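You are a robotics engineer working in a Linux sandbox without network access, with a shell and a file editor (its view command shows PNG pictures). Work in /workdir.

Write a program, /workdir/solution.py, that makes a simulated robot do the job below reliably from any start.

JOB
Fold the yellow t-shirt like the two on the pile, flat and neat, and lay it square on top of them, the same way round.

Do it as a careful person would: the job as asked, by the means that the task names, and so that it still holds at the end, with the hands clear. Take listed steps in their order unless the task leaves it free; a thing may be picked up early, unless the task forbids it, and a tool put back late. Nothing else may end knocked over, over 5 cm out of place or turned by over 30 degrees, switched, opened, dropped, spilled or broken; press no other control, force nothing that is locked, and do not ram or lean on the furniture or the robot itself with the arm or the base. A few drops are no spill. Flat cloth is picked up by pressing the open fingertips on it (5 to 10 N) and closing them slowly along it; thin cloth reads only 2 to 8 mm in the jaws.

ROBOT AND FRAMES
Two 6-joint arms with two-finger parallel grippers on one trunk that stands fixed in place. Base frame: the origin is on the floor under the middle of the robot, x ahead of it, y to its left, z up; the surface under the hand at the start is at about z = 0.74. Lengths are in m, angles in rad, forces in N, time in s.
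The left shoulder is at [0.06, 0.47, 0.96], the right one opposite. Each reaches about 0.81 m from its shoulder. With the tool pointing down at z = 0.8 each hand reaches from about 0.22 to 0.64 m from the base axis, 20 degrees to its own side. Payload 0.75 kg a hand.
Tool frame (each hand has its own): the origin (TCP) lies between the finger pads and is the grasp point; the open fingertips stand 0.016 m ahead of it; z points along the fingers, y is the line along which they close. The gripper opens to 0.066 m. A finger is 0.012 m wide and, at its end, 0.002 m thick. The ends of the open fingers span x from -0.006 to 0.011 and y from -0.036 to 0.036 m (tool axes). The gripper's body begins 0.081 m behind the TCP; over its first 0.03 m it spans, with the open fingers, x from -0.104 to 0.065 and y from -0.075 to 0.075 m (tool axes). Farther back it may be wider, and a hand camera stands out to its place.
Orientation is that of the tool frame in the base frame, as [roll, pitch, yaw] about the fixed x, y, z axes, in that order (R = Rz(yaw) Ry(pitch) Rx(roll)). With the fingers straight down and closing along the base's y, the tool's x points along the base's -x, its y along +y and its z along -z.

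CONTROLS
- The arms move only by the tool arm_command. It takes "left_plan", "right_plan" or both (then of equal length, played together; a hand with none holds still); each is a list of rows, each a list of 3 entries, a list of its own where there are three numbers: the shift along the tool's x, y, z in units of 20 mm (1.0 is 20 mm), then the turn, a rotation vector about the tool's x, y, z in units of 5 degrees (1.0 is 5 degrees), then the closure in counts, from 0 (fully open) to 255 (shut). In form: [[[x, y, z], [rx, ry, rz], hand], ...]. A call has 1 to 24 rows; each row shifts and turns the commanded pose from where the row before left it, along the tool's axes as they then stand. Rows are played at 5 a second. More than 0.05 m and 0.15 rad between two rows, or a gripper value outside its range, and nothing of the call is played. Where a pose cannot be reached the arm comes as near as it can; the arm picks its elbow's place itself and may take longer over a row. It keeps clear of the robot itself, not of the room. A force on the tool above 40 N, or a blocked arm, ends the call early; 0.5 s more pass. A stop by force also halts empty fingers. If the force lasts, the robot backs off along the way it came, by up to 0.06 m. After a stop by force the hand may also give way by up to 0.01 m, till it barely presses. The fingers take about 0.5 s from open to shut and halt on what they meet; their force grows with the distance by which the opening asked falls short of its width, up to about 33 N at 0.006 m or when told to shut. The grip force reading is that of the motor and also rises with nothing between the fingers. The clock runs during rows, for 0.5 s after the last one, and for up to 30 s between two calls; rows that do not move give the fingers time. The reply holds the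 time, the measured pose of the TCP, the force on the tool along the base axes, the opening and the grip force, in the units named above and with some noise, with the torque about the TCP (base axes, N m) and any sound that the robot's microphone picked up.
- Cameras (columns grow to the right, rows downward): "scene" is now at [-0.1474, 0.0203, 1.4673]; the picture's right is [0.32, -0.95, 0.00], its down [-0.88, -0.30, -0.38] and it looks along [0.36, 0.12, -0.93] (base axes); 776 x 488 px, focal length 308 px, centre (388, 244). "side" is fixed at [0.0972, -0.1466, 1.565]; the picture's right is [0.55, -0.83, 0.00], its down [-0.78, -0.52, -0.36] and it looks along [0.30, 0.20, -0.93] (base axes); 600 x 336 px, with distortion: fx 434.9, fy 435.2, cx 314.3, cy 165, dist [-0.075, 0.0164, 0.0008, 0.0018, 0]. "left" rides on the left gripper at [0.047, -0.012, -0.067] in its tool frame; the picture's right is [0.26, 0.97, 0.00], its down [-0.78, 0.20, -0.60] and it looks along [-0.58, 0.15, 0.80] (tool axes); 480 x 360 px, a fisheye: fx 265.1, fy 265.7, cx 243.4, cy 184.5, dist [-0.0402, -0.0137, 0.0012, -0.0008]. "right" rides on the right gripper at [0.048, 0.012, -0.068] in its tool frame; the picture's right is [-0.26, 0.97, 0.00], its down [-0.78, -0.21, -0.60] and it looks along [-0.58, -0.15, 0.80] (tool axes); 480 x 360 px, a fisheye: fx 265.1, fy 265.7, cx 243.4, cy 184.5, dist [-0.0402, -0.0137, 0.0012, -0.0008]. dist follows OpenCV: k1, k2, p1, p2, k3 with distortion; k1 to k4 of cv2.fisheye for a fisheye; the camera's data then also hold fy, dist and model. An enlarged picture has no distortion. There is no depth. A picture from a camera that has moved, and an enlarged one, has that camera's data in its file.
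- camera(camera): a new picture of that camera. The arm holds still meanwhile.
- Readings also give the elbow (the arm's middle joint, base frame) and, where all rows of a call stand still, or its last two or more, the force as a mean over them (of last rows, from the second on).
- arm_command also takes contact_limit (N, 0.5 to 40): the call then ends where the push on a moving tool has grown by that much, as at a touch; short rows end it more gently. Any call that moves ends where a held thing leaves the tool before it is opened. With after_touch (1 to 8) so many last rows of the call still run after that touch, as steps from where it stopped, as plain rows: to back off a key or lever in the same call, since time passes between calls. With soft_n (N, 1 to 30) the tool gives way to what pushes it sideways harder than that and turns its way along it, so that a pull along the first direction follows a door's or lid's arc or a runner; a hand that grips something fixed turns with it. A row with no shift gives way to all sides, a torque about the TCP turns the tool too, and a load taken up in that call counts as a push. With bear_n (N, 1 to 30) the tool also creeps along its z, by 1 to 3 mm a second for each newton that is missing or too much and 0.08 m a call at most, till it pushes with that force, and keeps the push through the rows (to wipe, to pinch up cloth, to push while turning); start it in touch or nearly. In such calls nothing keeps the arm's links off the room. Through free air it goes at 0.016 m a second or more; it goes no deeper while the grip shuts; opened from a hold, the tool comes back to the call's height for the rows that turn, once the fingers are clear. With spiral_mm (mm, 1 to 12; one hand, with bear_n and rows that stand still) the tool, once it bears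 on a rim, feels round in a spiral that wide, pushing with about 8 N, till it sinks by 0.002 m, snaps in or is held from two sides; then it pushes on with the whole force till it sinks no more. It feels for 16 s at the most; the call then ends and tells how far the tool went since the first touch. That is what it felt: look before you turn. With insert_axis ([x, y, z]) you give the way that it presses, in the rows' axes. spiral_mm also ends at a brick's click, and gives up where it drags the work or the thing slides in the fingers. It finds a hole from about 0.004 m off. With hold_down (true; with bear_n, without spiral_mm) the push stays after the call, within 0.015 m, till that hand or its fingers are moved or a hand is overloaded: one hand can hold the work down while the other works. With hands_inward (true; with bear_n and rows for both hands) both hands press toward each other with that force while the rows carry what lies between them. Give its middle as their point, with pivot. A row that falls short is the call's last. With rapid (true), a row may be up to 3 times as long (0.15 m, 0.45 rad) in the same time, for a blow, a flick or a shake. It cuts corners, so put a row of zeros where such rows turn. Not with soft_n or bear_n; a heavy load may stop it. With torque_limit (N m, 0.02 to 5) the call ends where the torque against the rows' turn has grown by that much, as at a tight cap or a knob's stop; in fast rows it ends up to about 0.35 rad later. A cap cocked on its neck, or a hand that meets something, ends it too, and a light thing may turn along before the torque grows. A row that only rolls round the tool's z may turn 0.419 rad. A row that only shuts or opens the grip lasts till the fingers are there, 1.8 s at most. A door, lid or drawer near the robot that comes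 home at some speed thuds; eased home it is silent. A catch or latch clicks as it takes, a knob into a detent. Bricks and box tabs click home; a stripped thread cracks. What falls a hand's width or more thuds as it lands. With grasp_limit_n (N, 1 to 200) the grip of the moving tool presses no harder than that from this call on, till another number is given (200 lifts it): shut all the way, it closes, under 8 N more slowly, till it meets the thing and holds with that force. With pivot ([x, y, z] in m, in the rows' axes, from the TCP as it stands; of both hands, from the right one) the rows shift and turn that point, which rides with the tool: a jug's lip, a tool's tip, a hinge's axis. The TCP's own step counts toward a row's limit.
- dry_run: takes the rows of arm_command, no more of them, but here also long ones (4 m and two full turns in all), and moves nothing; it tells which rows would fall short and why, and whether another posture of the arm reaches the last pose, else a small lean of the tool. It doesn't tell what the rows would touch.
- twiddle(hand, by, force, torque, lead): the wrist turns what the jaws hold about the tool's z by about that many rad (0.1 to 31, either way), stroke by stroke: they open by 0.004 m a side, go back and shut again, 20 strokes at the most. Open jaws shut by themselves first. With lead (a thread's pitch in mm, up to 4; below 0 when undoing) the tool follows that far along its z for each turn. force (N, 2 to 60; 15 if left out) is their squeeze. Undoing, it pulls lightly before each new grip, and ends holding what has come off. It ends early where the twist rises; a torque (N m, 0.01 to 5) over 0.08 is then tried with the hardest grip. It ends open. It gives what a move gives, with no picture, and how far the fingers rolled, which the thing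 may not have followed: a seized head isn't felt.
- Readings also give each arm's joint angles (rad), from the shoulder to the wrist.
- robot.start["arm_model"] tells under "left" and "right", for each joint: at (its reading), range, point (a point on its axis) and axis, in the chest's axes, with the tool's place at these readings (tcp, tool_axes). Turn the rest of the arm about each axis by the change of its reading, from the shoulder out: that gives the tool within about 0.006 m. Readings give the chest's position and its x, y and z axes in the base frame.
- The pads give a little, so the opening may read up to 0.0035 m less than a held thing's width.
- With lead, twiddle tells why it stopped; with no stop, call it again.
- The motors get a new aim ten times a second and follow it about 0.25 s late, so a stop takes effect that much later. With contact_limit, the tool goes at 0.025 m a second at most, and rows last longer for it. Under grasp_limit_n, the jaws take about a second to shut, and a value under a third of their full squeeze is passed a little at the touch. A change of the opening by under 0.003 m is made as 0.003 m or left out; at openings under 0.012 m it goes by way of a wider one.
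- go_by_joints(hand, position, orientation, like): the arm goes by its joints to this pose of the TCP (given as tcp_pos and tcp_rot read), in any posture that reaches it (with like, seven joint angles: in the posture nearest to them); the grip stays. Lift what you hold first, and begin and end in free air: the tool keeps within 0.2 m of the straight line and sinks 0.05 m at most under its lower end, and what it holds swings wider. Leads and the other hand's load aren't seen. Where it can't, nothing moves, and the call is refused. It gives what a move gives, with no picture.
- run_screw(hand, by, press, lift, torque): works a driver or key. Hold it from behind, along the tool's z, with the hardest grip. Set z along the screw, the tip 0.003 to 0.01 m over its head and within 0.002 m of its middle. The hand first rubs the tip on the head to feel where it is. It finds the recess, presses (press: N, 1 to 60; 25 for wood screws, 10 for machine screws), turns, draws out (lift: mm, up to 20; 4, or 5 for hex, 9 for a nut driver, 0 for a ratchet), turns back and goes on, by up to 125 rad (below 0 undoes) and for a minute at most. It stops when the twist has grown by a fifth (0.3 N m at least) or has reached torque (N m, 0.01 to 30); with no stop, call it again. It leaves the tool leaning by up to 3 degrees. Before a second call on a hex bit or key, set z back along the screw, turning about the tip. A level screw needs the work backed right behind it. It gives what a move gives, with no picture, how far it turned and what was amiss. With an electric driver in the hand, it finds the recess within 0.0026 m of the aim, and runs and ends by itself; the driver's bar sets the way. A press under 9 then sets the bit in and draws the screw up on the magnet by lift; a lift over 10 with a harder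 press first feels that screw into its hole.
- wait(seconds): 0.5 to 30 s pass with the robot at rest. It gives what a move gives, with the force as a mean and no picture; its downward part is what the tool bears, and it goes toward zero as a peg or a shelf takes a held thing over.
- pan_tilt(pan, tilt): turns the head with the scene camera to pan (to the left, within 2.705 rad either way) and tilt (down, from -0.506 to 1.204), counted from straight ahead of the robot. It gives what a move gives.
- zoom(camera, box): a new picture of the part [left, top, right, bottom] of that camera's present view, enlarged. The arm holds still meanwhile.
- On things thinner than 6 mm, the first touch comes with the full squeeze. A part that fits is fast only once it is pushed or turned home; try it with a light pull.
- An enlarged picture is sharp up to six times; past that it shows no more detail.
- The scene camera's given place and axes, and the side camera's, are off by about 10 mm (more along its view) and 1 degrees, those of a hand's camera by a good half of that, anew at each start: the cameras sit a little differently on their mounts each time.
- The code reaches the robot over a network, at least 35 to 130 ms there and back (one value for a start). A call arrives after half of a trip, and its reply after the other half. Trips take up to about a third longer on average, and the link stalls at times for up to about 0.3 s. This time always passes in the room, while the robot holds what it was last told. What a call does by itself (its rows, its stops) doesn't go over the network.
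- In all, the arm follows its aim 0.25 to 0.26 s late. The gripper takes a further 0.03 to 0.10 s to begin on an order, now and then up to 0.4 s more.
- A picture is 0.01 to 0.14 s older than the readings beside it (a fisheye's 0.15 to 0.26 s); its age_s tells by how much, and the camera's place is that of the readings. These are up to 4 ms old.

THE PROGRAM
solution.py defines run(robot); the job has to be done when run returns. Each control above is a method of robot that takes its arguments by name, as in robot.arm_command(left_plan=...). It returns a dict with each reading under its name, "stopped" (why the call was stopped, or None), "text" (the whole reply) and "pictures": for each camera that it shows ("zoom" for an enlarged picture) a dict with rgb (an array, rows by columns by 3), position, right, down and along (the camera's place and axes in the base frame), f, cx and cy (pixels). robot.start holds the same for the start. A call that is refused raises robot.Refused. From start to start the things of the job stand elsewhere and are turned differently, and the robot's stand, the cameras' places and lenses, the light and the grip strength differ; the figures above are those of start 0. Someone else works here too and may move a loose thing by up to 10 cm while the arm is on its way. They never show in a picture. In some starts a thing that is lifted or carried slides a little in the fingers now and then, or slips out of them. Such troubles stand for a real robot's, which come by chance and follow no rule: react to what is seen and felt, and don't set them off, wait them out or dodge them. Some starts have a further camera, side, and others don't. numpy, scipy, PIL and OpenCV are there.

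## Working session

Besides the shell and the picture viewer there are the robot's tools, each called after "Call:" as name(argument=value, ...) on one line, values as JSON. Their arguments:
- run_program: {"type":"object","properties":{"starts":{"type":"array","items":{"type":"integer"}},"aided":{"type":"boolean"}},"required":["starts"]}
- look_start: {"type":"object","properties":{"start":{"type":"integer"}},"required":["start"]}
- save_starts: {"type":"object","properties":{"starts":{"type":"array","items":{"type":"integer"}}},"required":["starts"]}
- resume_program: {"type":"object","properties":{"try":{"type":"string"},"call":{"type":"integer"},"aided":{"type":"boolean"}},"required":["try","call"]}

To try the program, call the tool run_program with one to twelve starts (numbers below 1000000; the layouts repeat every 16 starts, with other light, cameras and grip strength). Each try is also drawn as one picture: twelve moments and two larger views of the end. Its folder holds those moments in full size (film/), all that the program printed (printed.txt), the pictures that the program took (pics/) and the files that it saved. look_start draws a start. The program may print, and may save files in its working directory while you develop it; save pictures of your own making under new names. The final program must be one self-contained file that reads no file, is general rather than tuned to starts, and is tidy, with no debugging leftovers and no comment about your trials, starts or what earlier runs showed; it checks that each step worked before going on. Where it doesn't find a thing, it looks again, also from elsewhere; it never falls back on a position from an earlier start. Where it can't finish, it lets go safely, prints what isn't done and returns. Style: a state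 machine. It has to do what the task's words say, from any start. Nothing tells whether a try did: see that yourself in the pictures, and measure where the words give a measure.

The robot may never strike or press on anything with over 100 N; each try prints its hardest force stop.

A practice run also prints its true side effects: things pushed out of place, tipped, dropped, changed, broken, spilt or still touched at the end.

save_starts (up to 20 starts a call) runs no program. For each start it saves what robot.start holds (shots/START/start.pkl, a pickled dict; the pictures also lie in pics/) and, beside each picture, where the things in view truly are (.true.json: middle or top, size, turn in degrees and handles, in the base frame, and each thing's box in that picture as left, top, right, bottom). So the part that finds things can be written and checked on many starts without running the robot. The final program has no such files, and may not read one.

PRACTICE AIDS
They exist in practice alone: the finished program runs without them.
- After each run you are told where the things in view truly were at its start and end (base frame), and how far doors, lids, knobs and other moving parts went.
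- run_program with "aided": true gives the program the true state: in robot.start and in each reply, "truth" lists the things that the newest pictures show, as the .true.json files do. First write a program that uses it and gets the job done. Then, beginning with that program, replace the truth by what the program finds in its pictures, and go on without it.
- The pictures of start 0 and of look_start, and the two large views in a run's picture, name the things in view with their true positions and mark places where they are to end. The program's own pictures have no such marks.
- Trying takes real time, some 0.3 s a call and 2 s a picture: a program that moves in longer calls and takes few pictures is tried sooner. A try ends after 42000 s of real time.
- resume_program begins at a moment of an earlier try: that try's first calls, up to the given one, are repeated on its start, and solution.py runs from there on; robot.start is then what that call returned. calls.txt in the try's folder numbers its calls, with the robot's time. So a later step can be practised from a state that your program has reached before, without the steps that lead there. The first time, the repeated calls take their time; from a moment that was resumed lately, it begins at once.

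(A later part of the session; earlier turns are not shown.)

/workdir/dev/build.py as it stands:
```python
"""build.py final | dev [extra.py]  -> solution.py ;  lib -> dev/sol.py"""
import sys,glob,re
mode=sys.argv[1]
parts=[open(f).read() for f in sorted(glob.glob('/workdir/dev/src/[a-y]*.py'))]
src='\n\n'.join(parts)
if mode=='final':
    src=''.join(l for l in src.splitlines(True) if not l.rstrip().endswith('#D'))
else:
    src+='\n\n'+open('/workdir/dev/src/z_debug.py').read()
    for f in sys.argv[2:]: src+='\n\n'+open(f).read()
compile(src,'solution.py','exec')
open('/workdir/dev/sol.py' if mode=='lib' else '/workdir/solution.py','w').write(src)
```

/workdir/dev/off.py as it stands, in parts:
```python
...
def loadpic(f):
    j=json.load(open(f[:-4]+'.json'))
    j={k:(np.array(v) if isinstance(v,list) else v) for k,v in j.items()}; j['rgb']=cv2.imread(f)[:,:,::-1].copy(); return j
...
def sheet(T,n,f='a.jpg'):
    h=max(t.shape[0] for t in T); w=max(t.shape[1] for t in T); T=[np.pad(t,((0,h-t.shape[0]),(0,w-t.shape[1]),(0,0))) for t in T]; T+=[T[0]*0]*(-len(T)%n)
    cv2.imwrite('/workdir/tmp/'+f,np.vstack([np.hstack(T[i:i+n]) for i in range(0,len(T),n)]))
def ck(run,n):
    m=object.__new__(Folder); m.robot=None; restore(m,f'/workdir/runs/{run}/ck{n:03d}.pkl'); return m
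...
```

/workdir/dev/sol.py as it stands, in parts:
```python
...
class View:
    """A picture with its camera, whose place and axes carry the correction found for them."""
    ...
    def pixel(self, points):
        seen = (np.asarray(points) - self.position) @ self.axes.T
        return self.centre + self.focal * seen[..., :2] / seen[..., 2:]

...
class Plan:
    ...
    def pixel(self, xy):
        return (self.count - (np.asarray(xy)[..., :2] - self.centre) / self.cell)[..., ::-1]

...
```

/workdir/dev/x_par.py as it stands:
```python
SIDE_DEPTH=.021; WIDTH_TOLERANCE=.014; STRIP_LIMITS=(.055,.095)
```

```bash
cd /workdir; for d in runs/020_* runs/025_*; do awk -v d=${d##*/} '/^STATE/{s=$2} /   pinch/{n=0;p=1;next} p&&/^  \. /{n++; if(n==2)a=$0; if(n==3){print d,s; print "   ",a; print "   ",$0; p=0}}' $d/log.txt; done | sed 's/t=[0-9.]* real=[0-9]* n=[0-9]*//; s/\[ *[-0-9.]* *[-0-9.]* *\([0-9.]*\) *\] lag/ z\1 lag/g; s/  */ /g' | paste - - - | grep crease | cut -c1-290
```

```text
020_start20 hang_by_crease	 . l: z0.747 lag[ 2 -2 9] F[-10 10 10] o=41.6 r: z0.749 lag[ 4 1 11] F[ -4 -10 11] o=42.6	 . l: z0.752 lag[ -2 4 -18] F[ 14 -15 -10] o=4.4 r: z0.758 lag[ 0 -3 -12] F[ 5 14 -7] o=3.4
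020_start47 hang_by_crease	 . l: z0.746 lag[ 1 -1 8] F[-8 6 9] o=42.2 r: z0.747 lag[ 5 -1 9] F[ -6 -13 9] o=42.5	 . l: z0.749 lag[ -3 6 -21] F[ 5 -4 -7] o=4.4 r: z0.757 lag[ 1 -2 -13] F[ 7 17 -8] o=3.1
020_start49 hang_by_crease	 . l: z0.745 lag[ 1 -2 7] F[-10 12 9] o=42.0 r: z0.745 lag[2 0 7] F[ -5 -12 10] o=42.2	 . l: z0.754 lag[ -1 3 -16] F[ 15 -17 -8] o=2.9 r: z0.758 lag[ 1 -5 -12] F[ 5 17 -8] o=2.9
020_start50 hang_by_crease	 . l: z0.743 lag[-3 -3 5] F[-12 9 7] o=42.5 r: z0.749 lag[ 1 3 11] F[ -5 -14 10] o=41.8	 . l: z0.754 lag[ -4 3 -16] F[ 15 -11 -7] o=3.1 r: z0.755 lag[ -2 -2 -15] F[ 6 19 -8] o=3.1
020_start53 hang_by_crease	 . l: z0.745 lag[ 1 -1 7] F[-11 10 10] o=42.2 r: z0.746 lag[3 1 8] F[ -6 -14 10] o=42.1	 . l: z0.752 lag[ -3 4 -18] F[ 6 -6 -6] o=3.6 r: z0.755 lag[ 0 -2 -15] F[ 5 15 -7] o=2.9
020_start54 hang_by_crease	 . l: z0.745 lag[3 1 7] F[-10 9 8] o=42.5 r: z0.744 lag[ 0 -1 6] F[ -6 -16 8] o=42.2	 . l: z0.749 lag[ -2 4 -21] F[ 6 -5 -7] o=3.7 r: z0.756 lag[ -2 -2 -14] F[ 7 19 -7] o=3.7
020_start56 hang_by_crease	 . l: z0.746 lag[-1 -2 8] F[-12 10 9] o=42.5 r: z0.748 lag[ 3 2 10] F[ -4 -11 8] o=42.0	 . l: z0.754 lag[ -4 0 -16] F[ 16 -13 -8] o=2.7 r: z0.755 lag[ -1 -2 -15] F[ 6 17 -8] o=2.6
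020_start57 hang_by_crease	 . l: z0.748 lag[ 0 -5 10] F[-11 10 10] o=41.7 r: z0.746 lag[ 5 -1 8] F[ -4 -12 9] o=42.0	 . l: z0.754 lag[ -2 4 -16] F[ 13 -13 -9] o=4.5 r: z0.757 lag[ 2 -2 -13] F[ 4 14 -7] o=3.3
020_start59 hang_by_crease	 . l: z0.744 lag[-1 -3 6] F[-12 13 8] o=42.4 r: z0.747 lag[4 1 9] F[ -5 -12 11] o=42.4	 . l: z0.753 lag[ -2 3 -17] F[ 18 -18 -7] o=3.4 r: z0.757 lag[ 0 -3 -13] F[ 6 16 -8] o=2.9
020_start60 hang_by_crease	 . l: z0.745 lag[ 0 -3 7] F[-10 9 8] o=42.6 r: z0.749 lag[ 3 3 11] F[ -6 -11 10] o=41.3	 . l: z0.753 lag[ -2 3 -17] F[ 15 -12 -6] o=3.2 r: z0.754 lag[ 0 -3 -16] F[ 6 18 -7] o=0.0
025_start20 hang_by_crease	 . l: z0.748 lag[ 1 -3 10] F[-10 10 10] o=42.2 r: z0.747 lag[5 1 9] F[ -4 -10 10] o=41.8	 . l: z0.75 lag[ -2 3 -20] F[ 12 -13 -9] o=4.8 r: z0.758 lag[ 1 -3 -12] F[ 4 14 -8] o=3.2
025_start20 hang_by_crease	 . l: z0.747 lag[ 0 -4 9] F[-12 10 10] o=41.8 r: z0.744 lag[4 1 6] F[ -4 -13 8] o=42.0	 . l: z0.749 lag[ -4 2 -21] F[ 18 -15 -10] o=3.8 r: z0.756 lag[ 1 -3 -14] F[ 5 13 -6] o=6.0
025_start30 hang_by_crease	 . l: z0.747 lag[ 2 -4 9] F[-10 11 8] o=42.0 r: z0.748 lag[ 2 2 10] F[ -4 -11 10] o=42.2	 . l: z0.754 lag[ -1 3 -16] F[ 13 -14 -8] o=4.0 r: z0.757 lag[ -1 -2 -13] F[ 5 16 -8] o=3.1
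025_start45 hang_by_crease	 . l: z0.743 lag[0 0 5] F[-11 11 9] o=42.3 r: z0.743 lag[3 0 5] F[ -6 -13 7] o=41.8	 . l: z0.754 lag[ -2 3 -16] F[ 15 -14 -8] o=4.1 r: z0.755 lag[ 1 -1 -15] F[ 7 15 -7] o=5.2
025_start49 hang_by_crease	 . l: z0.746 lag[3 0 8] F[-10 12 9] o=42.6 r: z0.745 lag[ 5 -1 7] F[ -4 -13 10] o=40.3	 . l: z0.751 lag[ -2 6 -19] F[ 16 -16 -9] o=2.7 r: z0.755 lag[ 3 -4 -15] F[ 6 18 -6] o=3.6
025_start55 hang_by_crease	 . l: z0.744 lag[ 0 -2 6] F[-10 11 8] o=42.0 r: z0.744 lag[ 5 -1 6] F[ -5 -14 9] o=42.4	 . l: z0.758 lag[ -6 -2 -12] F[ 13 -13 -8] o=3.4 r: z0.754 lag[ 4 -5 -16] F[ 7 18 -6] o=3.6
025_start60 hang_by_crease	 . l: z0.745 lag[ 0 -2 7] F[-8 9 8] o=42.2 r: z0.746 lag[3 1 8] F[ -5 -12 8] o=41.9	 . l: z0.752 lag[ -2 3 -18] F[ 14 -15 -9] o=4.2 r: z0.754 lag[ -1 -1 -16] F[ 6 18 -7] o=0.0
025_start60 hang_by_crease	 . l: z0.746 lag[ 0 -2 8] F[-10 12 8] o=42.2 r: z0.744 lag[3 0 6] F[ -4 -11 10] o=41.6	 . l: z0.75 lag[ -2 4 -20] F[ 11 -10 -8] o=3.8 r: z0.756 lag[ 0 -2 -14] F[ 5 16 -8] o=1.9
```

```bash
cd /workdir; cat dev/off.py; grep "camera" runs/025_start*/log.txt | cut -c1-200; sed -n '38,45p' runs/025_start60/calls.txt | cut -c1-150; ls runs/025_start60/pics | grep png | tr '\n' ' '
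```

```text
import sys,os; sys.path.insert(0,'/workdir/dev'); os.chdir('/workdir/tmp')
from sol import *
import pickle,json,glob,re
def loadpic(f):
    j=json.load(open(f[:-4]+'.json'))
    j={k:(np.array(v) if isinstance(v,list) else v) for k,v in j.items()}; j['rgb']=cv2.imread(f)[:,:,::-1].copy(); return j
def zooms(run): return sorted(glob.glob(f'/workdir/runs/{run}/pics/*zoom.png'))
def draw(im,P,xy,c,closed=True): cv2.polylines(im,[np.round(P.pixel(xy)).astype(np.int32)],closed,c,1)
def dots(im,P,xy,c,r=2):
    for p in np.round(P.pixel(np.reshape(xy,(-1,2)))).astype(int): cv2.circle(im,tuple(int(v) for v in p),r,c,-1)
def sheet(T,n,f='a.jpg'):
    h=max(t.shape[0] for t in T); w=max(t.shape[1] for t in T); T=[np.pad(t,((0,h-t.shape[0]),(0,w-t.shape[1]),(0,0))) for t in T]; T+=[T[0]*0]*(-len(T)%n)
    cv2.imwrite('/workdir/tmp/'+f,np.vstack([np.hstack(T[i:i+n]) for i in range(0,len(T),n)]))
def ck(run,n):
    m=object.__new__(Folder); m.robot=None; restore(m,f'/workdir/runs/{run}/ck{n:03d}.pkl'); return m
def cks(run): return [int(f[-7:-4]) for f in sorted(glob.glob(f'/workdir/runs/{run}/ck*.pkl'))]
runs/025_start20/log.txt:   camera 4 [-0.001  0.    -0.006  0.015  0.016 -0.009 -0.003  0.001  0.003 -0.001] cost 1.6 worst 1.0 mm
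runs/025_start30/log.txt:   camera 4 [ 0.001 -0.001 -0.006  0.001  0.009 -0.008 -0.     0.001  0.    -0.001] cost 0.7 worst 0.9 mm
runs/025_start45/log.txt:   camera 4 [-0.003 -0.002  0.001 -0.011  0.003 -0.002  0.001  0.001 -0.001 -0.   ] cost 0.7 worst 1.0 mm
runs/025_start49/log.txt:   camera 4 [ 0.005  0.    -0.002  0.013  0.005 -0.011 -0.004 -0.002  0.003  0.002] cost 3.1 worst 2.3 mm
runs/025_start55/log.txt:   camera 4 [ 0.005  0.002 -0.005 -0.016  0.     0.015  0.004  0.002 -0.004 -0.002] cost 2.9 worst 1.6 mm
runs/025_start60/log.txt:   camera 4 [ 0.002 -0.     0.    -0.015 -0.003  0.012  0.003 -0.    -0.003  0.   ] cost 1.2 worst 0.9 mm
38 47.5 s zoom
39 47.6 s zoom
40 51.3 s arm_command
41 51.4 s zoom
42 52.7 s arm_command
43 55.1 s arm_command
44 57.3 s arm_command
45 60.7 s arm_command
000_left.png 000_right.png 000_scene.png 000_side.png 003_scene.png 004_zoom.png 006_zoom.png 008_zoom.png 011_zoom.png 012_zoom.png 013_zoom.png 015_zoom.png 022_zoom.png 023_zoom.png 024_zoom.png 026_zoom.png 038_zoom.png 043_zoom.png 044_zoom.png 045_zoom.png 048_zoom.png 055_zoom.png 056_zoom.png 057_zoom.png 059_zoom.png 071_zoom.png 072_zoom.png 073_zoom.png 
```

```bash
cd /workdir; cat > tmp/t1.py <<'E'
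import sys; sys.path.insert(0,'/workdir/dev')
from off import *
T=[]
for run,pic,n in (('025_start60','048',39),('025_start60','059',48)):
    m=ck(run,n); p=loadpic(f'/workdir/runs/{run}/pics/{pic}_zoom.png'); v=View(p,m.correction); im=p['rgb'][:,:,::-1].copy()
    tips={'048':[(0.572,0.029,0.785),(0.35,0.065,0.785)],'059':[(0.563,-0.003,0.787),(0.354,0.044,0.785)]}[pic]
    for t in tips:
        for dy in (-.021,.021): cv2.circle(im,tuple(int(x) for x in v.pixel(np.array(t)+[0,dy,0])),4,(0,0,255),1)
    T.append(im)
sheet(T,1)
E
python3 dev/build.py lib dev/x_par.py; python3 tmp/t1.py; grep "truth look" runs/025_start60/log.txt | cut -c1-250
```

```text
   truth look [[0.308, 0.024, 0.742], [0.352, -0.057, 0.755], [0.418, -0.093, 0.752], [0.403, 0.117, 0.741]] [0.486, -0.062, 0.755] open 0.24 top 0.8 corners [[0.282, -0.012], [0.414, -0.104], [0.494, -0.057], [0.403, 0.13]]
   truth look [[0.308, 0.024, 0.742], [0.353, -0.054, 0.755], [0.429, -0.089, 0.746], [0.401, 0.119, 0.748]] [0.487, -0.058, 0.756] open 0.24 top 0.798 corners [[0.279, -0.024], [0.434, -0.095], [0.494, -0.034], [0.401, 0.133]]
   truth look [[0.364, 0.289, 0.742], [0.328, 0.015, 0.741], [0.499, -0.119, 0.747], [0.5, 0.304, 0.747]] [0.595, 0.093, 0.742] open 0.67 top 0.774 corners [[0.323, 0.008], [0.492, -0.126], [0.54, 0.265], [0.364, 0.289]]
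   truth look [[0.354, 0.269, 0.742], [0.331, -0.007, 0.742], [0.543, -0.12, 0.748], [0.526, 0.291, 0.742]] [0.596, 0.07, 0.742] open 0.67 top 0.775 corners [[0.327, -0.015], [0.538, -0.128], [0.53, 0.296], [0.354, 0.269]]
   truth look [[0.285, 0.066, 0.742], [0.293, 0.129, 0.744], [0.579, 0.117, 0.749], [0.509, 0.067, 0.741]] [0.616, 0.142, 0.742] open 0.43 top 0.784 corners [[0.254, 0.163], [0.258, 0.057], [0.612, 0.044], [0.621, 0.183]]
```

View /workdir/tmp/a.jpg

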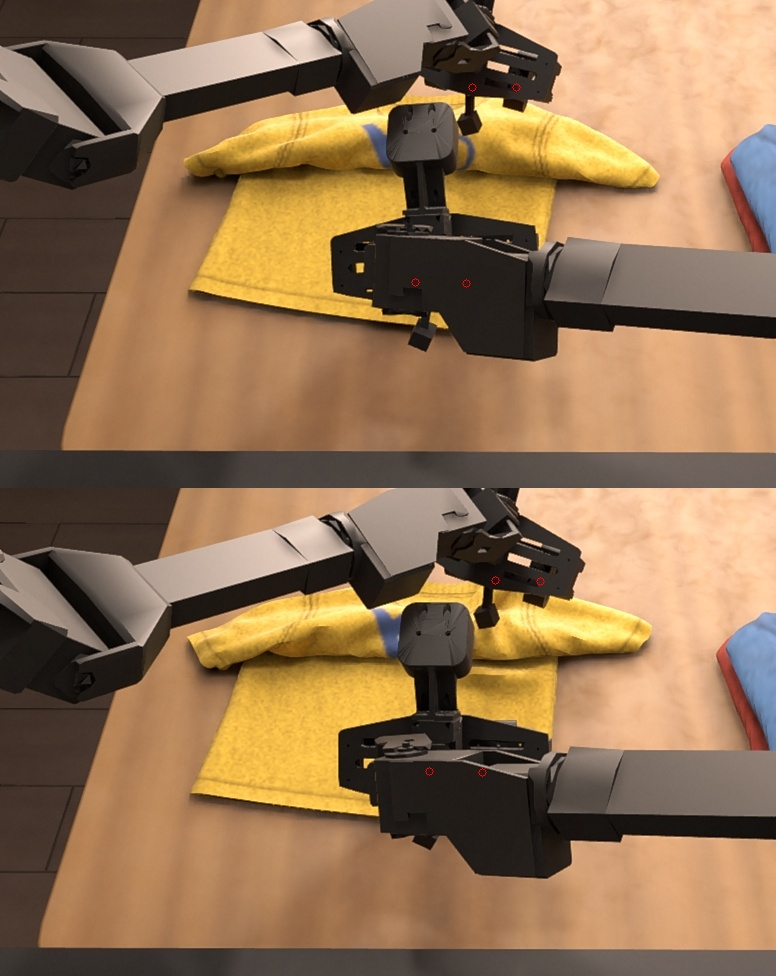

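```bash
cd /workdir; grep -B2 "TEXT" runs/01[6-9]*/log.txt runs/02*/log.txt | cut -c1-420 | grep -A0 -B1 TEXT | head -60; grep -A12 "STATE stretch_crease" runs/025_start60/log.txt | cut -c1-220; grep "option\|pinch left" runs/025_start60/log.txt | tail -5 | cut -c1-250
```

```text
runs/016_start9/log.txt-  . t=61.6 real=491 n=6 l:[0.466 0.095 0.744] lag[  0  14 -26] F[ 8 -6 -5] o=8.8 r:[ 0.471 -0.027  0.746] lag[  3 -19 -24] F[ 3  4 -1] o=10.0
runs/016_start9/log.txt:   TEXT ['time_s: 61.6', "left joints allow a turn about the tool's z of: [2.967, -3.142]", "right joints allow a turn about the tool's z of: [2.793, -3.316]", 'stops so far: 1, the hardest at 40 N', 'stopped in row 4 (right hand): the force on the tool passed its limit at 40 N (the readings are from after the stop); the commanded pose is now the measured one']
--
runs/020_start49/log.txt-  . t=90.6 real=1743 n=16 l:[ 0.407 -0.187  0.84 ] lag[16  1 32] F[-2  3  0] o=6.1 r:[ 0.442 -0.299  0.813] lag[8 8 5] F[-9 -2  2] o=6.5
runs/020_start49/log.txt:   TEXT ['time_s: 90.6', "left joints allow a turn about the tool's z of: [2.793, -3.142]", "right joints allow a turn about the tool's z of: [5.236, -0.698]", 'stops so far: 1, the hardest at 40 N', 'stopped in row 16 (left hand): the force on the tool passed its limit at 40 N (the readings are from after the stop); the commanded pose is now the measured one']
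--
runs/020_start55/log.txt-  . t=19.2 real=169 n=9 l:[ 0.338 -0.104  0.737] lag[ -4  -3 -33] F[ 0  0 -1] o=16.9 r:[ 0.47  -0.263  0.744] lag[ -1   4 -26] F[-4 -2  2] o=27.4
runs/020_start55/log.txt:   TEXT ['time_s: 19.2', "left joints allow a turn about the tool's z of: [2.618, -3.316]", "right joints allow a turn about the tool's z of: [4.363, -1.571]", 'stops so far: 1, the hardest at 44 N', 'stopped in row 6 (right hand): the force on the tool passed its limit at 44 N (the readings are from after the stop); the commanded pose is now the measured one']
--
runs/020_start55/log.txt-  . t=43.4 real=721 n=9 l:[0.353 0.119 0.739] lag[-20  -5 -31] F[-1  2 -1] o=23.9 r:[ 0.343 -0.127  0.745] lag[-18  -2 -25] F[0 0 5] o=35.5
runs/020_start55/log.txt:   TEXT ['time_s: 43.4', "left joints allow a turn about the tool's z of: [2.269, -3.665]", "right joints allow a turn about the tool's z of: [3.491, -2.443]", 'stops so far: 2, the hardest at 46 N', 'stopped in row 5 (right hand): the force on the tool passed its limit at 46 N (the readings are from after the stop); the commanded pose is now the measured one']
--
runs/020_start55/log.txt-  . t=60.7 real=900 n=9 l:[0.353 0.119 0.74 ] lag[-17  -5 -30] F[ 0  0 -3] o=23.6 r:[ 0.341 -0.124  0.746] lag[-22   5 -24] F[0 0 3] o=36.3
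runs/020_start55/log.txt:   TEXT ['time_s: 60.7', "left joints allow a turn about the tool's z of: [2.443, -3.665]", "right joints allow a turn about the tool's z of: [3.665, -2.443]", 'stops so far: 3, the hardest at 54 N', 'stopped in row 5 (right hand): the force on the tool passed its limit at 54 N (the readings are from after the stop); the commanded pose is now the measured one']
--
runs/020_start60/log.txt-  . t=60.0 real=1186 n=15 r:[0.35  0.073 0.78 ] lag[ 110  573 -230] F[ 1  6 -7] o=32.0
runs/020_start60/log.txt:   TEXT ['time_s: 60.0', 'right hand out of reach, approached as far as the arm can: row 1 (row 1: the arm would meet the other arm; short by 0.004 m and 0.0 rad)', "right joints allow a turn about the tool's z of: [1.745, 0.0]"]
--
runs/020_start60/log.txt-  . t=61.6 real=1224 n=15 r:[0.35  0.073 0.781] lag[ 110  573 -229] F[ 6 20 -7] o=32.0
runs/020_start60/log.txt:   TEXT ['time_s: 61.6', 'right hand out of reach, approached as far as the arm can: row 1 (row 1: the arm would meet the other arm; short by 0.03 m and 0.0 rad)', "right joints allow a turn about the tool's z of: [1.745, 0.0]"]
--
runs/021_start45/log.txt-  . t=39.8 real=462 n=9 l:[0.345 0.223 0.743] lag[  3  -6 -27] F[0 1 2] o=17.7 r:[ 0.451 -0.108  0.744] lag[ -1   0 -26] F[0 0 1] o=23.2
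runs/021_start45/log.txt:   TEXT ['time_s: 39.8', "left joints allow a turn about the tool's z of: [2.269, -4.014]", "right joints allow a turn about the tool's z of: [3.665, -2.269]", 'stops so far: 1, the hardest at 50 N', 'stopped in row 6 (right hand): the force on the tool passed its limit at 50 N (the readings are from after the stop); the commanded pose is now the measured one']
--
runs/021_start45/log.txt-  . t=60.3 real=718 n=9 l:[0.391 0.237 0.742] lag[  1  22 -28] F[-1  2  1] o=36.8 r:[ 0.569 -0.062  0.747] lag[ 15 -13 -23] F[15 10  1] o=32.2
runs/021_start45/log.txt:   TEXT ['time_s: 60.3', "left joints allow a turn about the tool's z of: [4.189, -1.92]", "right joints allow a turn about the tool's z of: [3.142, -2.793]", 'stops so far: 2, the hardest at 51 N', 'stopped in row 4 (left hand): the force on the tool passed its limit at 51 N (the readings are from after the stop); the commanded pose is now the measured one']
--
runs/021_start45/log.txt-  . t=82.8 real=998 n=9 l:[0.485 0.263 0.742] lag[ -3  17 -28] F[ 3 -2 -1] o=33.9 r:[ 0.492 -0.095  0.745] lag[ 11 -17 -25] F[2 1 1] o=23.8
runs/021_start45/log.txt:   TEXT ['time_s: 82.8', "left joints allow a turn about the tool's z of: [4.189, -1.92]", "right joints allow a turn about the tool's z of: [2.967, -3.142]", 'stops so far: 3, the hardest at 52 N', 'stopped in row 5 (left hand): the force on the tool passed its limit at 52 N (the readings are from after the stop); the commanded pose is now the measured one']
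--
runs/021_start45/log.txt-  . t=148.2 real=1828 n=9 l:[0.492 0.317 0.741] lag[-14  -2 -29] F[-5  1  6] o=26.4 r:[ 0.484 -0.081  0.745] lag[  8  -2 -25] F[-1 -2  2] o=27.5
runs/021_start45/log.txt:   TEXT ['time_s: 148.2', "left joints allow a turn about the tool's z of: [1.92, -4.189]", "right joints allow a turn about the tool's z of: [3.316, -2.618]", 'stops so far: 4, the hardest at 52 N', 'stopped in row 5 (left hand): the force on the tool passed its limit at 52 N (the readings are from after the stop); the commanded pose is now the measured one']
--
runs/021_start45/log.txt-  . t=190.0 real=2717 n=9 l:[0.496 0.314 0.742] lag[ -6  -4 -28] F[-2  0  3] o=32.2 r:[ 0.504 -0.088  0.744] lag[  7   1 -26] F[-4 -2  3] o=27.3
runs/021_start45/log.txt:   TEXT ['time_s: 190.0', "left joints allow a turn about the tool's z of: [2.094, -4.014]", "right joints allow a turn about the tool's z of: [4.014, -1.92]", 'stops so far: 5, the hardest at 52 N', 'stopped in row 5 (left hand): the force on the tool passed its limit at 49 N (the readings are from after the stop); the commanded pose is now the measured one']
--
runs/021_start45/log.txt-  . t=210.0 real=2977 n=9 l:[0.418 0.258 0.744] lag[-17  -2 -26] F[-2  1  3] o=37.4 r:[0.41  0.016 0.744] lag[-20   4 -26] F[0 2 2] o=24.4
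runs/021_start45/log.txt:   TEXT ['time_s: 210.0', "left joints allow a turn about the tool's z of: [1.571, -4.363]", "right joints allow a turn about the tool's z of: [3.316, -2.618]", 'stops so far: 6, the hardest at 52 N', 'stopped in row 5 (left hand): the force on the tool passed its limit at 50 N (the readings are from after the stop); the commanded pose is now the measured one']
--
runs/025_start49/log.txt-  . t=18.3 real=215 n=9 l:[0.412 0.075 0.749] lag[ -7  -1 -21] F[ 4 -3  0] o=15.6 r:[ 0.477 -0.128  0.746] lag[  7   5 -24] F[1 1 2] o=18.4
runs/025_start49/log.txt:   TEXT ['time_s: 18.3', "left joints allow a turn about the tool's z of: [2.094, -4.014]", "right joints allow a turn about the tool's z of: [3.84, -2.269]", 'stops so far: 1, the hardest at 46 N', 'stopped in row 6 (left hand): the force on the tool passed its limit at 46 N (the readings are from after the stop); the commanded pose is now the measured one']
--
runs/025_start55/log.txt-  . t=19.2 real=231 n=9 l:[ 0.337 -0.098  0.739] lag[ -4  -3 -31] F[-1  2 -1] o=15.6 r:[ 0.467 -0.264  0.744] lag[ -5   4 -26] F[-2 -1  2] o=25.6
runs/025_start55/log.txt:   TEXT ['time_s: 19.2', "left joints allow a turn about the tool's z of: [2.793, -3.316]", "right joints allow a turn about the tool's z of: [4.363, -1.571]", 'stops so far: 1, the hardest at 50 N', 'stopped in row 6 (right hand): the force on the tool passed its limit at 50 N (the readings are from after the stop); the commanded pose is now the measured one']
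--
runs/025_start60/log.txt-  . t=77.1 real=1049 n=16 l:[0.605 0.065 0.771] lag[-7 13 11] F[-14  10   4] o=3.8 r:[0.278 0.071 0.762] lag[ 5 19  2] F[ 6 18 -7] o=1.9
runs/025_start60/log.txt:   TEXT ['time_s: 77.1', "right hand out of reach, approached as far as the arm can: row 15 (row 15: the arm would meet the robot's body; short by 0.006 m and 0.0 rad)", "left joints allow a turn about the tool's z of: [3.491, -2.443]", "right joints allow a turn about the tool's z of: [0.698, 0.0]"]
STATE stretch_crease call=52 t=69.2 real=911
  . t=70.2 real=931 n=2 l:[ 0.56  -0.005  0.797] lag[ -3   5 -23] F[ 3 -2 -7] o=3.8 r:[0.353 0.041 0.807] lag[  0  -2 -13] F[ 4 15 -6] o=1.9
  . t=72.6 real=970 n=7 l:[0.603 0.034 1.051] lag[ -2  -6 -19] F[ 19 -18   6] o=3.8 r:[0.282 0.04  1.058] lag[  3   0 -12] F[ 0 -4 -5] o=1.9
  . t=73.5 real=985 n=2 l:[0.605 0.031 1.055] lag[ -6  -9 -15] F[ 16 -16   6] o=3.8 r:[0.281 0.04  1.058] lag[  8   0 -12] F[ 3  4 -1] o=1.9
   span 0.32474776944146194 asked 0.339
STATE tuck_sides call=55 t=73.5 real=985
  . t=77.1 real=1049 n=16 l:[0.605 0.065 0.771] lag[-7 13 11] F[-14  10   4] o=3.8 r:[0.278 0.071 0.762] lag[ 5 19  2] F[ 6 18 -7] o=1.9
   TEXT ['time_s: 77.1', "right hand out of reach, approached as far as the arm can: row 15 (row 15: the arm would meet the robot's body; short by 0.006 m and 0.0 rad)", "left joints allow a turn about the tool's z of: [
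   FAILED a hand fell short of its way
STATE recover call=56 t=77.1 real=1049
STATE release call=56 t=77.1 real=1049
  . t=78.9 real=1094 n=2 l:[0.604 0.072 0.78 ] lag[ -1   8 -21] F[ 2 -1 -6] o=31.7 r:[0.275 0.07  0.79 ] lag[-2  0 -2] F[ 4 15 -6] o=32.0
STATE assess call=57 t=78.9 real=1094
   option 1 left 1.13 0.00 [0.65 0.1 ] [-1.  0.]
   pinch left meet [0.571 0.022] place [0.574 0.028] cost 0.56 fingers [ 0.523 -0.212 -0.825] y [0.376 0.927 0.   ] right meet [0.349 0.062] place [0.349 0.068] cost 0.57 fingers [ 0.565 -0.006 -0.825] y [ 0.01  1.   -0.  ]
   option 1 left 2.02 0.00 [0.65 0.1 ] [-1.  0.]
   option 1 right 1.69 0.05 [ 0.56 -0.01] [-0.643  0.766]
   pinch left meet [ 0.562 -0.009] place [ 0.564 -0.004] cost 1.36 fingers [ 0.505 -0.253 -0.825] y [0.448 0.894 0.   ] right meet [0.353 0.041] place [0.354 0.047] cost 0.66 fingers [ 0.642 -0.057 -0.765] y [0.089 0.996 0.   ]
```

```bash
cd /workdir; for s in 20 30 45 49 55; do echo == $s; grep "  held\|  edge\|  strip \|  span" runs/025_start$s/log.txt | cut -c1-150; done
```

```text
== 20
   span 0.38606554227501727 0.39
   span 0.3350614866022673 asked 0.35300000000000004
   held [0.054 0.051] [-0.056 -0.071] [0.11  0.122]
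   strip [0.14  0.367] [0.656 0.101] [-1.    -0.009] ends 0.017 0.377
   edge [60. 62. 65. 68. 62. 64. 66. 67. 69. 72.]
   edge [54. 57. 62. 64. 68. 70. 70. 70. 69. 70.]
   strip collar 0.011091375416644412 [0.002 0.001] print [-0.008  0.093]
   span 0.3492864241287902 asked 0.36700000000000005
   held [0.054 0.052] [-0.068 -0.068] [0.122 0.12 ]
   strip [0.144 0.369] [0.634 0.097] [-1.     0.009] ends 0.024 0.388
   edge [69. 70. 71. 71. 72. 72. 72. 72. 71. 70.]
   edge [67. 69. 70. 71. 72. 73. 72. 71. 70. 68.]
   strip collar 0.010838677465251021 [-0.003  0.01 ] print [0.012 0.11 ]
== 30
   span 0.38707747529703795 0.39
   span 0.34587904259435903 asked 0.36700000000000005
   held [0.058 0.053] [-0.046 -0.065] [0.103 0.119]
   held [0.065 0.057] [-0.048 -0.071] [0.114 0.129]
   strip [0.147 0.378] [0.623 0.086] [-1.     0.026] ends 0.014 0.387
   edge [69. 70. 70. 69. 69. 70. 71. 72. 73. 75.]
   edge [66. 67. 69. 68. 68. 71. 73. 74. 73. 72.]
   strip collar 0.00799454534888511 [0.016 0.007] print [-0.003  0.094]
== 45
   span 0.3872649335119433 0.39
   span 0.3543112542157339 asked 0.36700000000000005
   held [0.051 0.054] [-0.062 -0.08 ] [0.113 0.134]
   strip [0.146 0.385] [0.651 0.094] [-0.999  0.035] ends 0.016 0.386
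   edge [78. 69. 69. 69. 70. 71. 72. 72. 73. 72.]
   edge [68. 70. 71. 73. 73. 73. 73. 73. 74. 73.]
   strip collar 0.009727037214915657 [-0.008  0.001] print [-0.017  0.102]
== 49
   span 0.3883669808030927 0.39
   span 0.35337731723069193 asked 0.36700000000000005
   held [0.051 0.054] [-0.052 -0.068] [0.104 0.122]
   held [0.06  0.054] [-0.049 -0.084] [0.109 0.138]
   strip [0.146 0.391] [0.639 0.083] [-0.999  0.044] ends 0.019 0.400
   edge [68. 69. 68. 67. 67. 68. 69. 69. 71. 73.]
   edge [62. 66. 69. 70. 70. 72. 72. 73. 72. 68.]
   strip collar 0.01035323262575277 [-0.007  0.001] print [-0.007  0.101]
   strip [0.146 0.391] [0.639 0.083] [-0.999  0.044] ends 0.019 0.400
   edge [68. 69. 68. 67. 67. 68. 69. 70. 71. 73.]
   edge [62. 66. 68. 70. 70. 72. 72. 73. 73. 68.]
   strip collar 0.010334586320115247 [-0.007  0.001] print [-0.007  0.101]
== 55
   span 0.3898830906958392 0.39
   span 0.3371471288182908 asked 0.35300000000000004
   held [-0.044 -0.043] [0.085 0.085] [0.129 0.128]
   strip [0.153 0.388] [0.662 0.081] [-0.999 -0.044] ends 0.020 0.398
   edge [70. 73. 74. 77. 78. 77. 76. 72. 71. 68.]
   edge [77. 78. 77. 77. 74. 73. 74. 73. 73. 75.]
   strip collar 0.012082972103504517 [-0.01  0.  ] print [-0.013  0.112]
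   strip [0.153 0.388] [0.662 0.081] [-0.999 -0.044] ends 0.020 0.398
   edge [70. 73. 74. 77. 78. 77. 76. 72. 71. 68.]
   edge [77. 78. 77. 77. 74. 73. 73. 73. 74. 75.]
   strip collar 0.01211855034547939 [-0.01  0.  ] print [-0.013  0.112]
```

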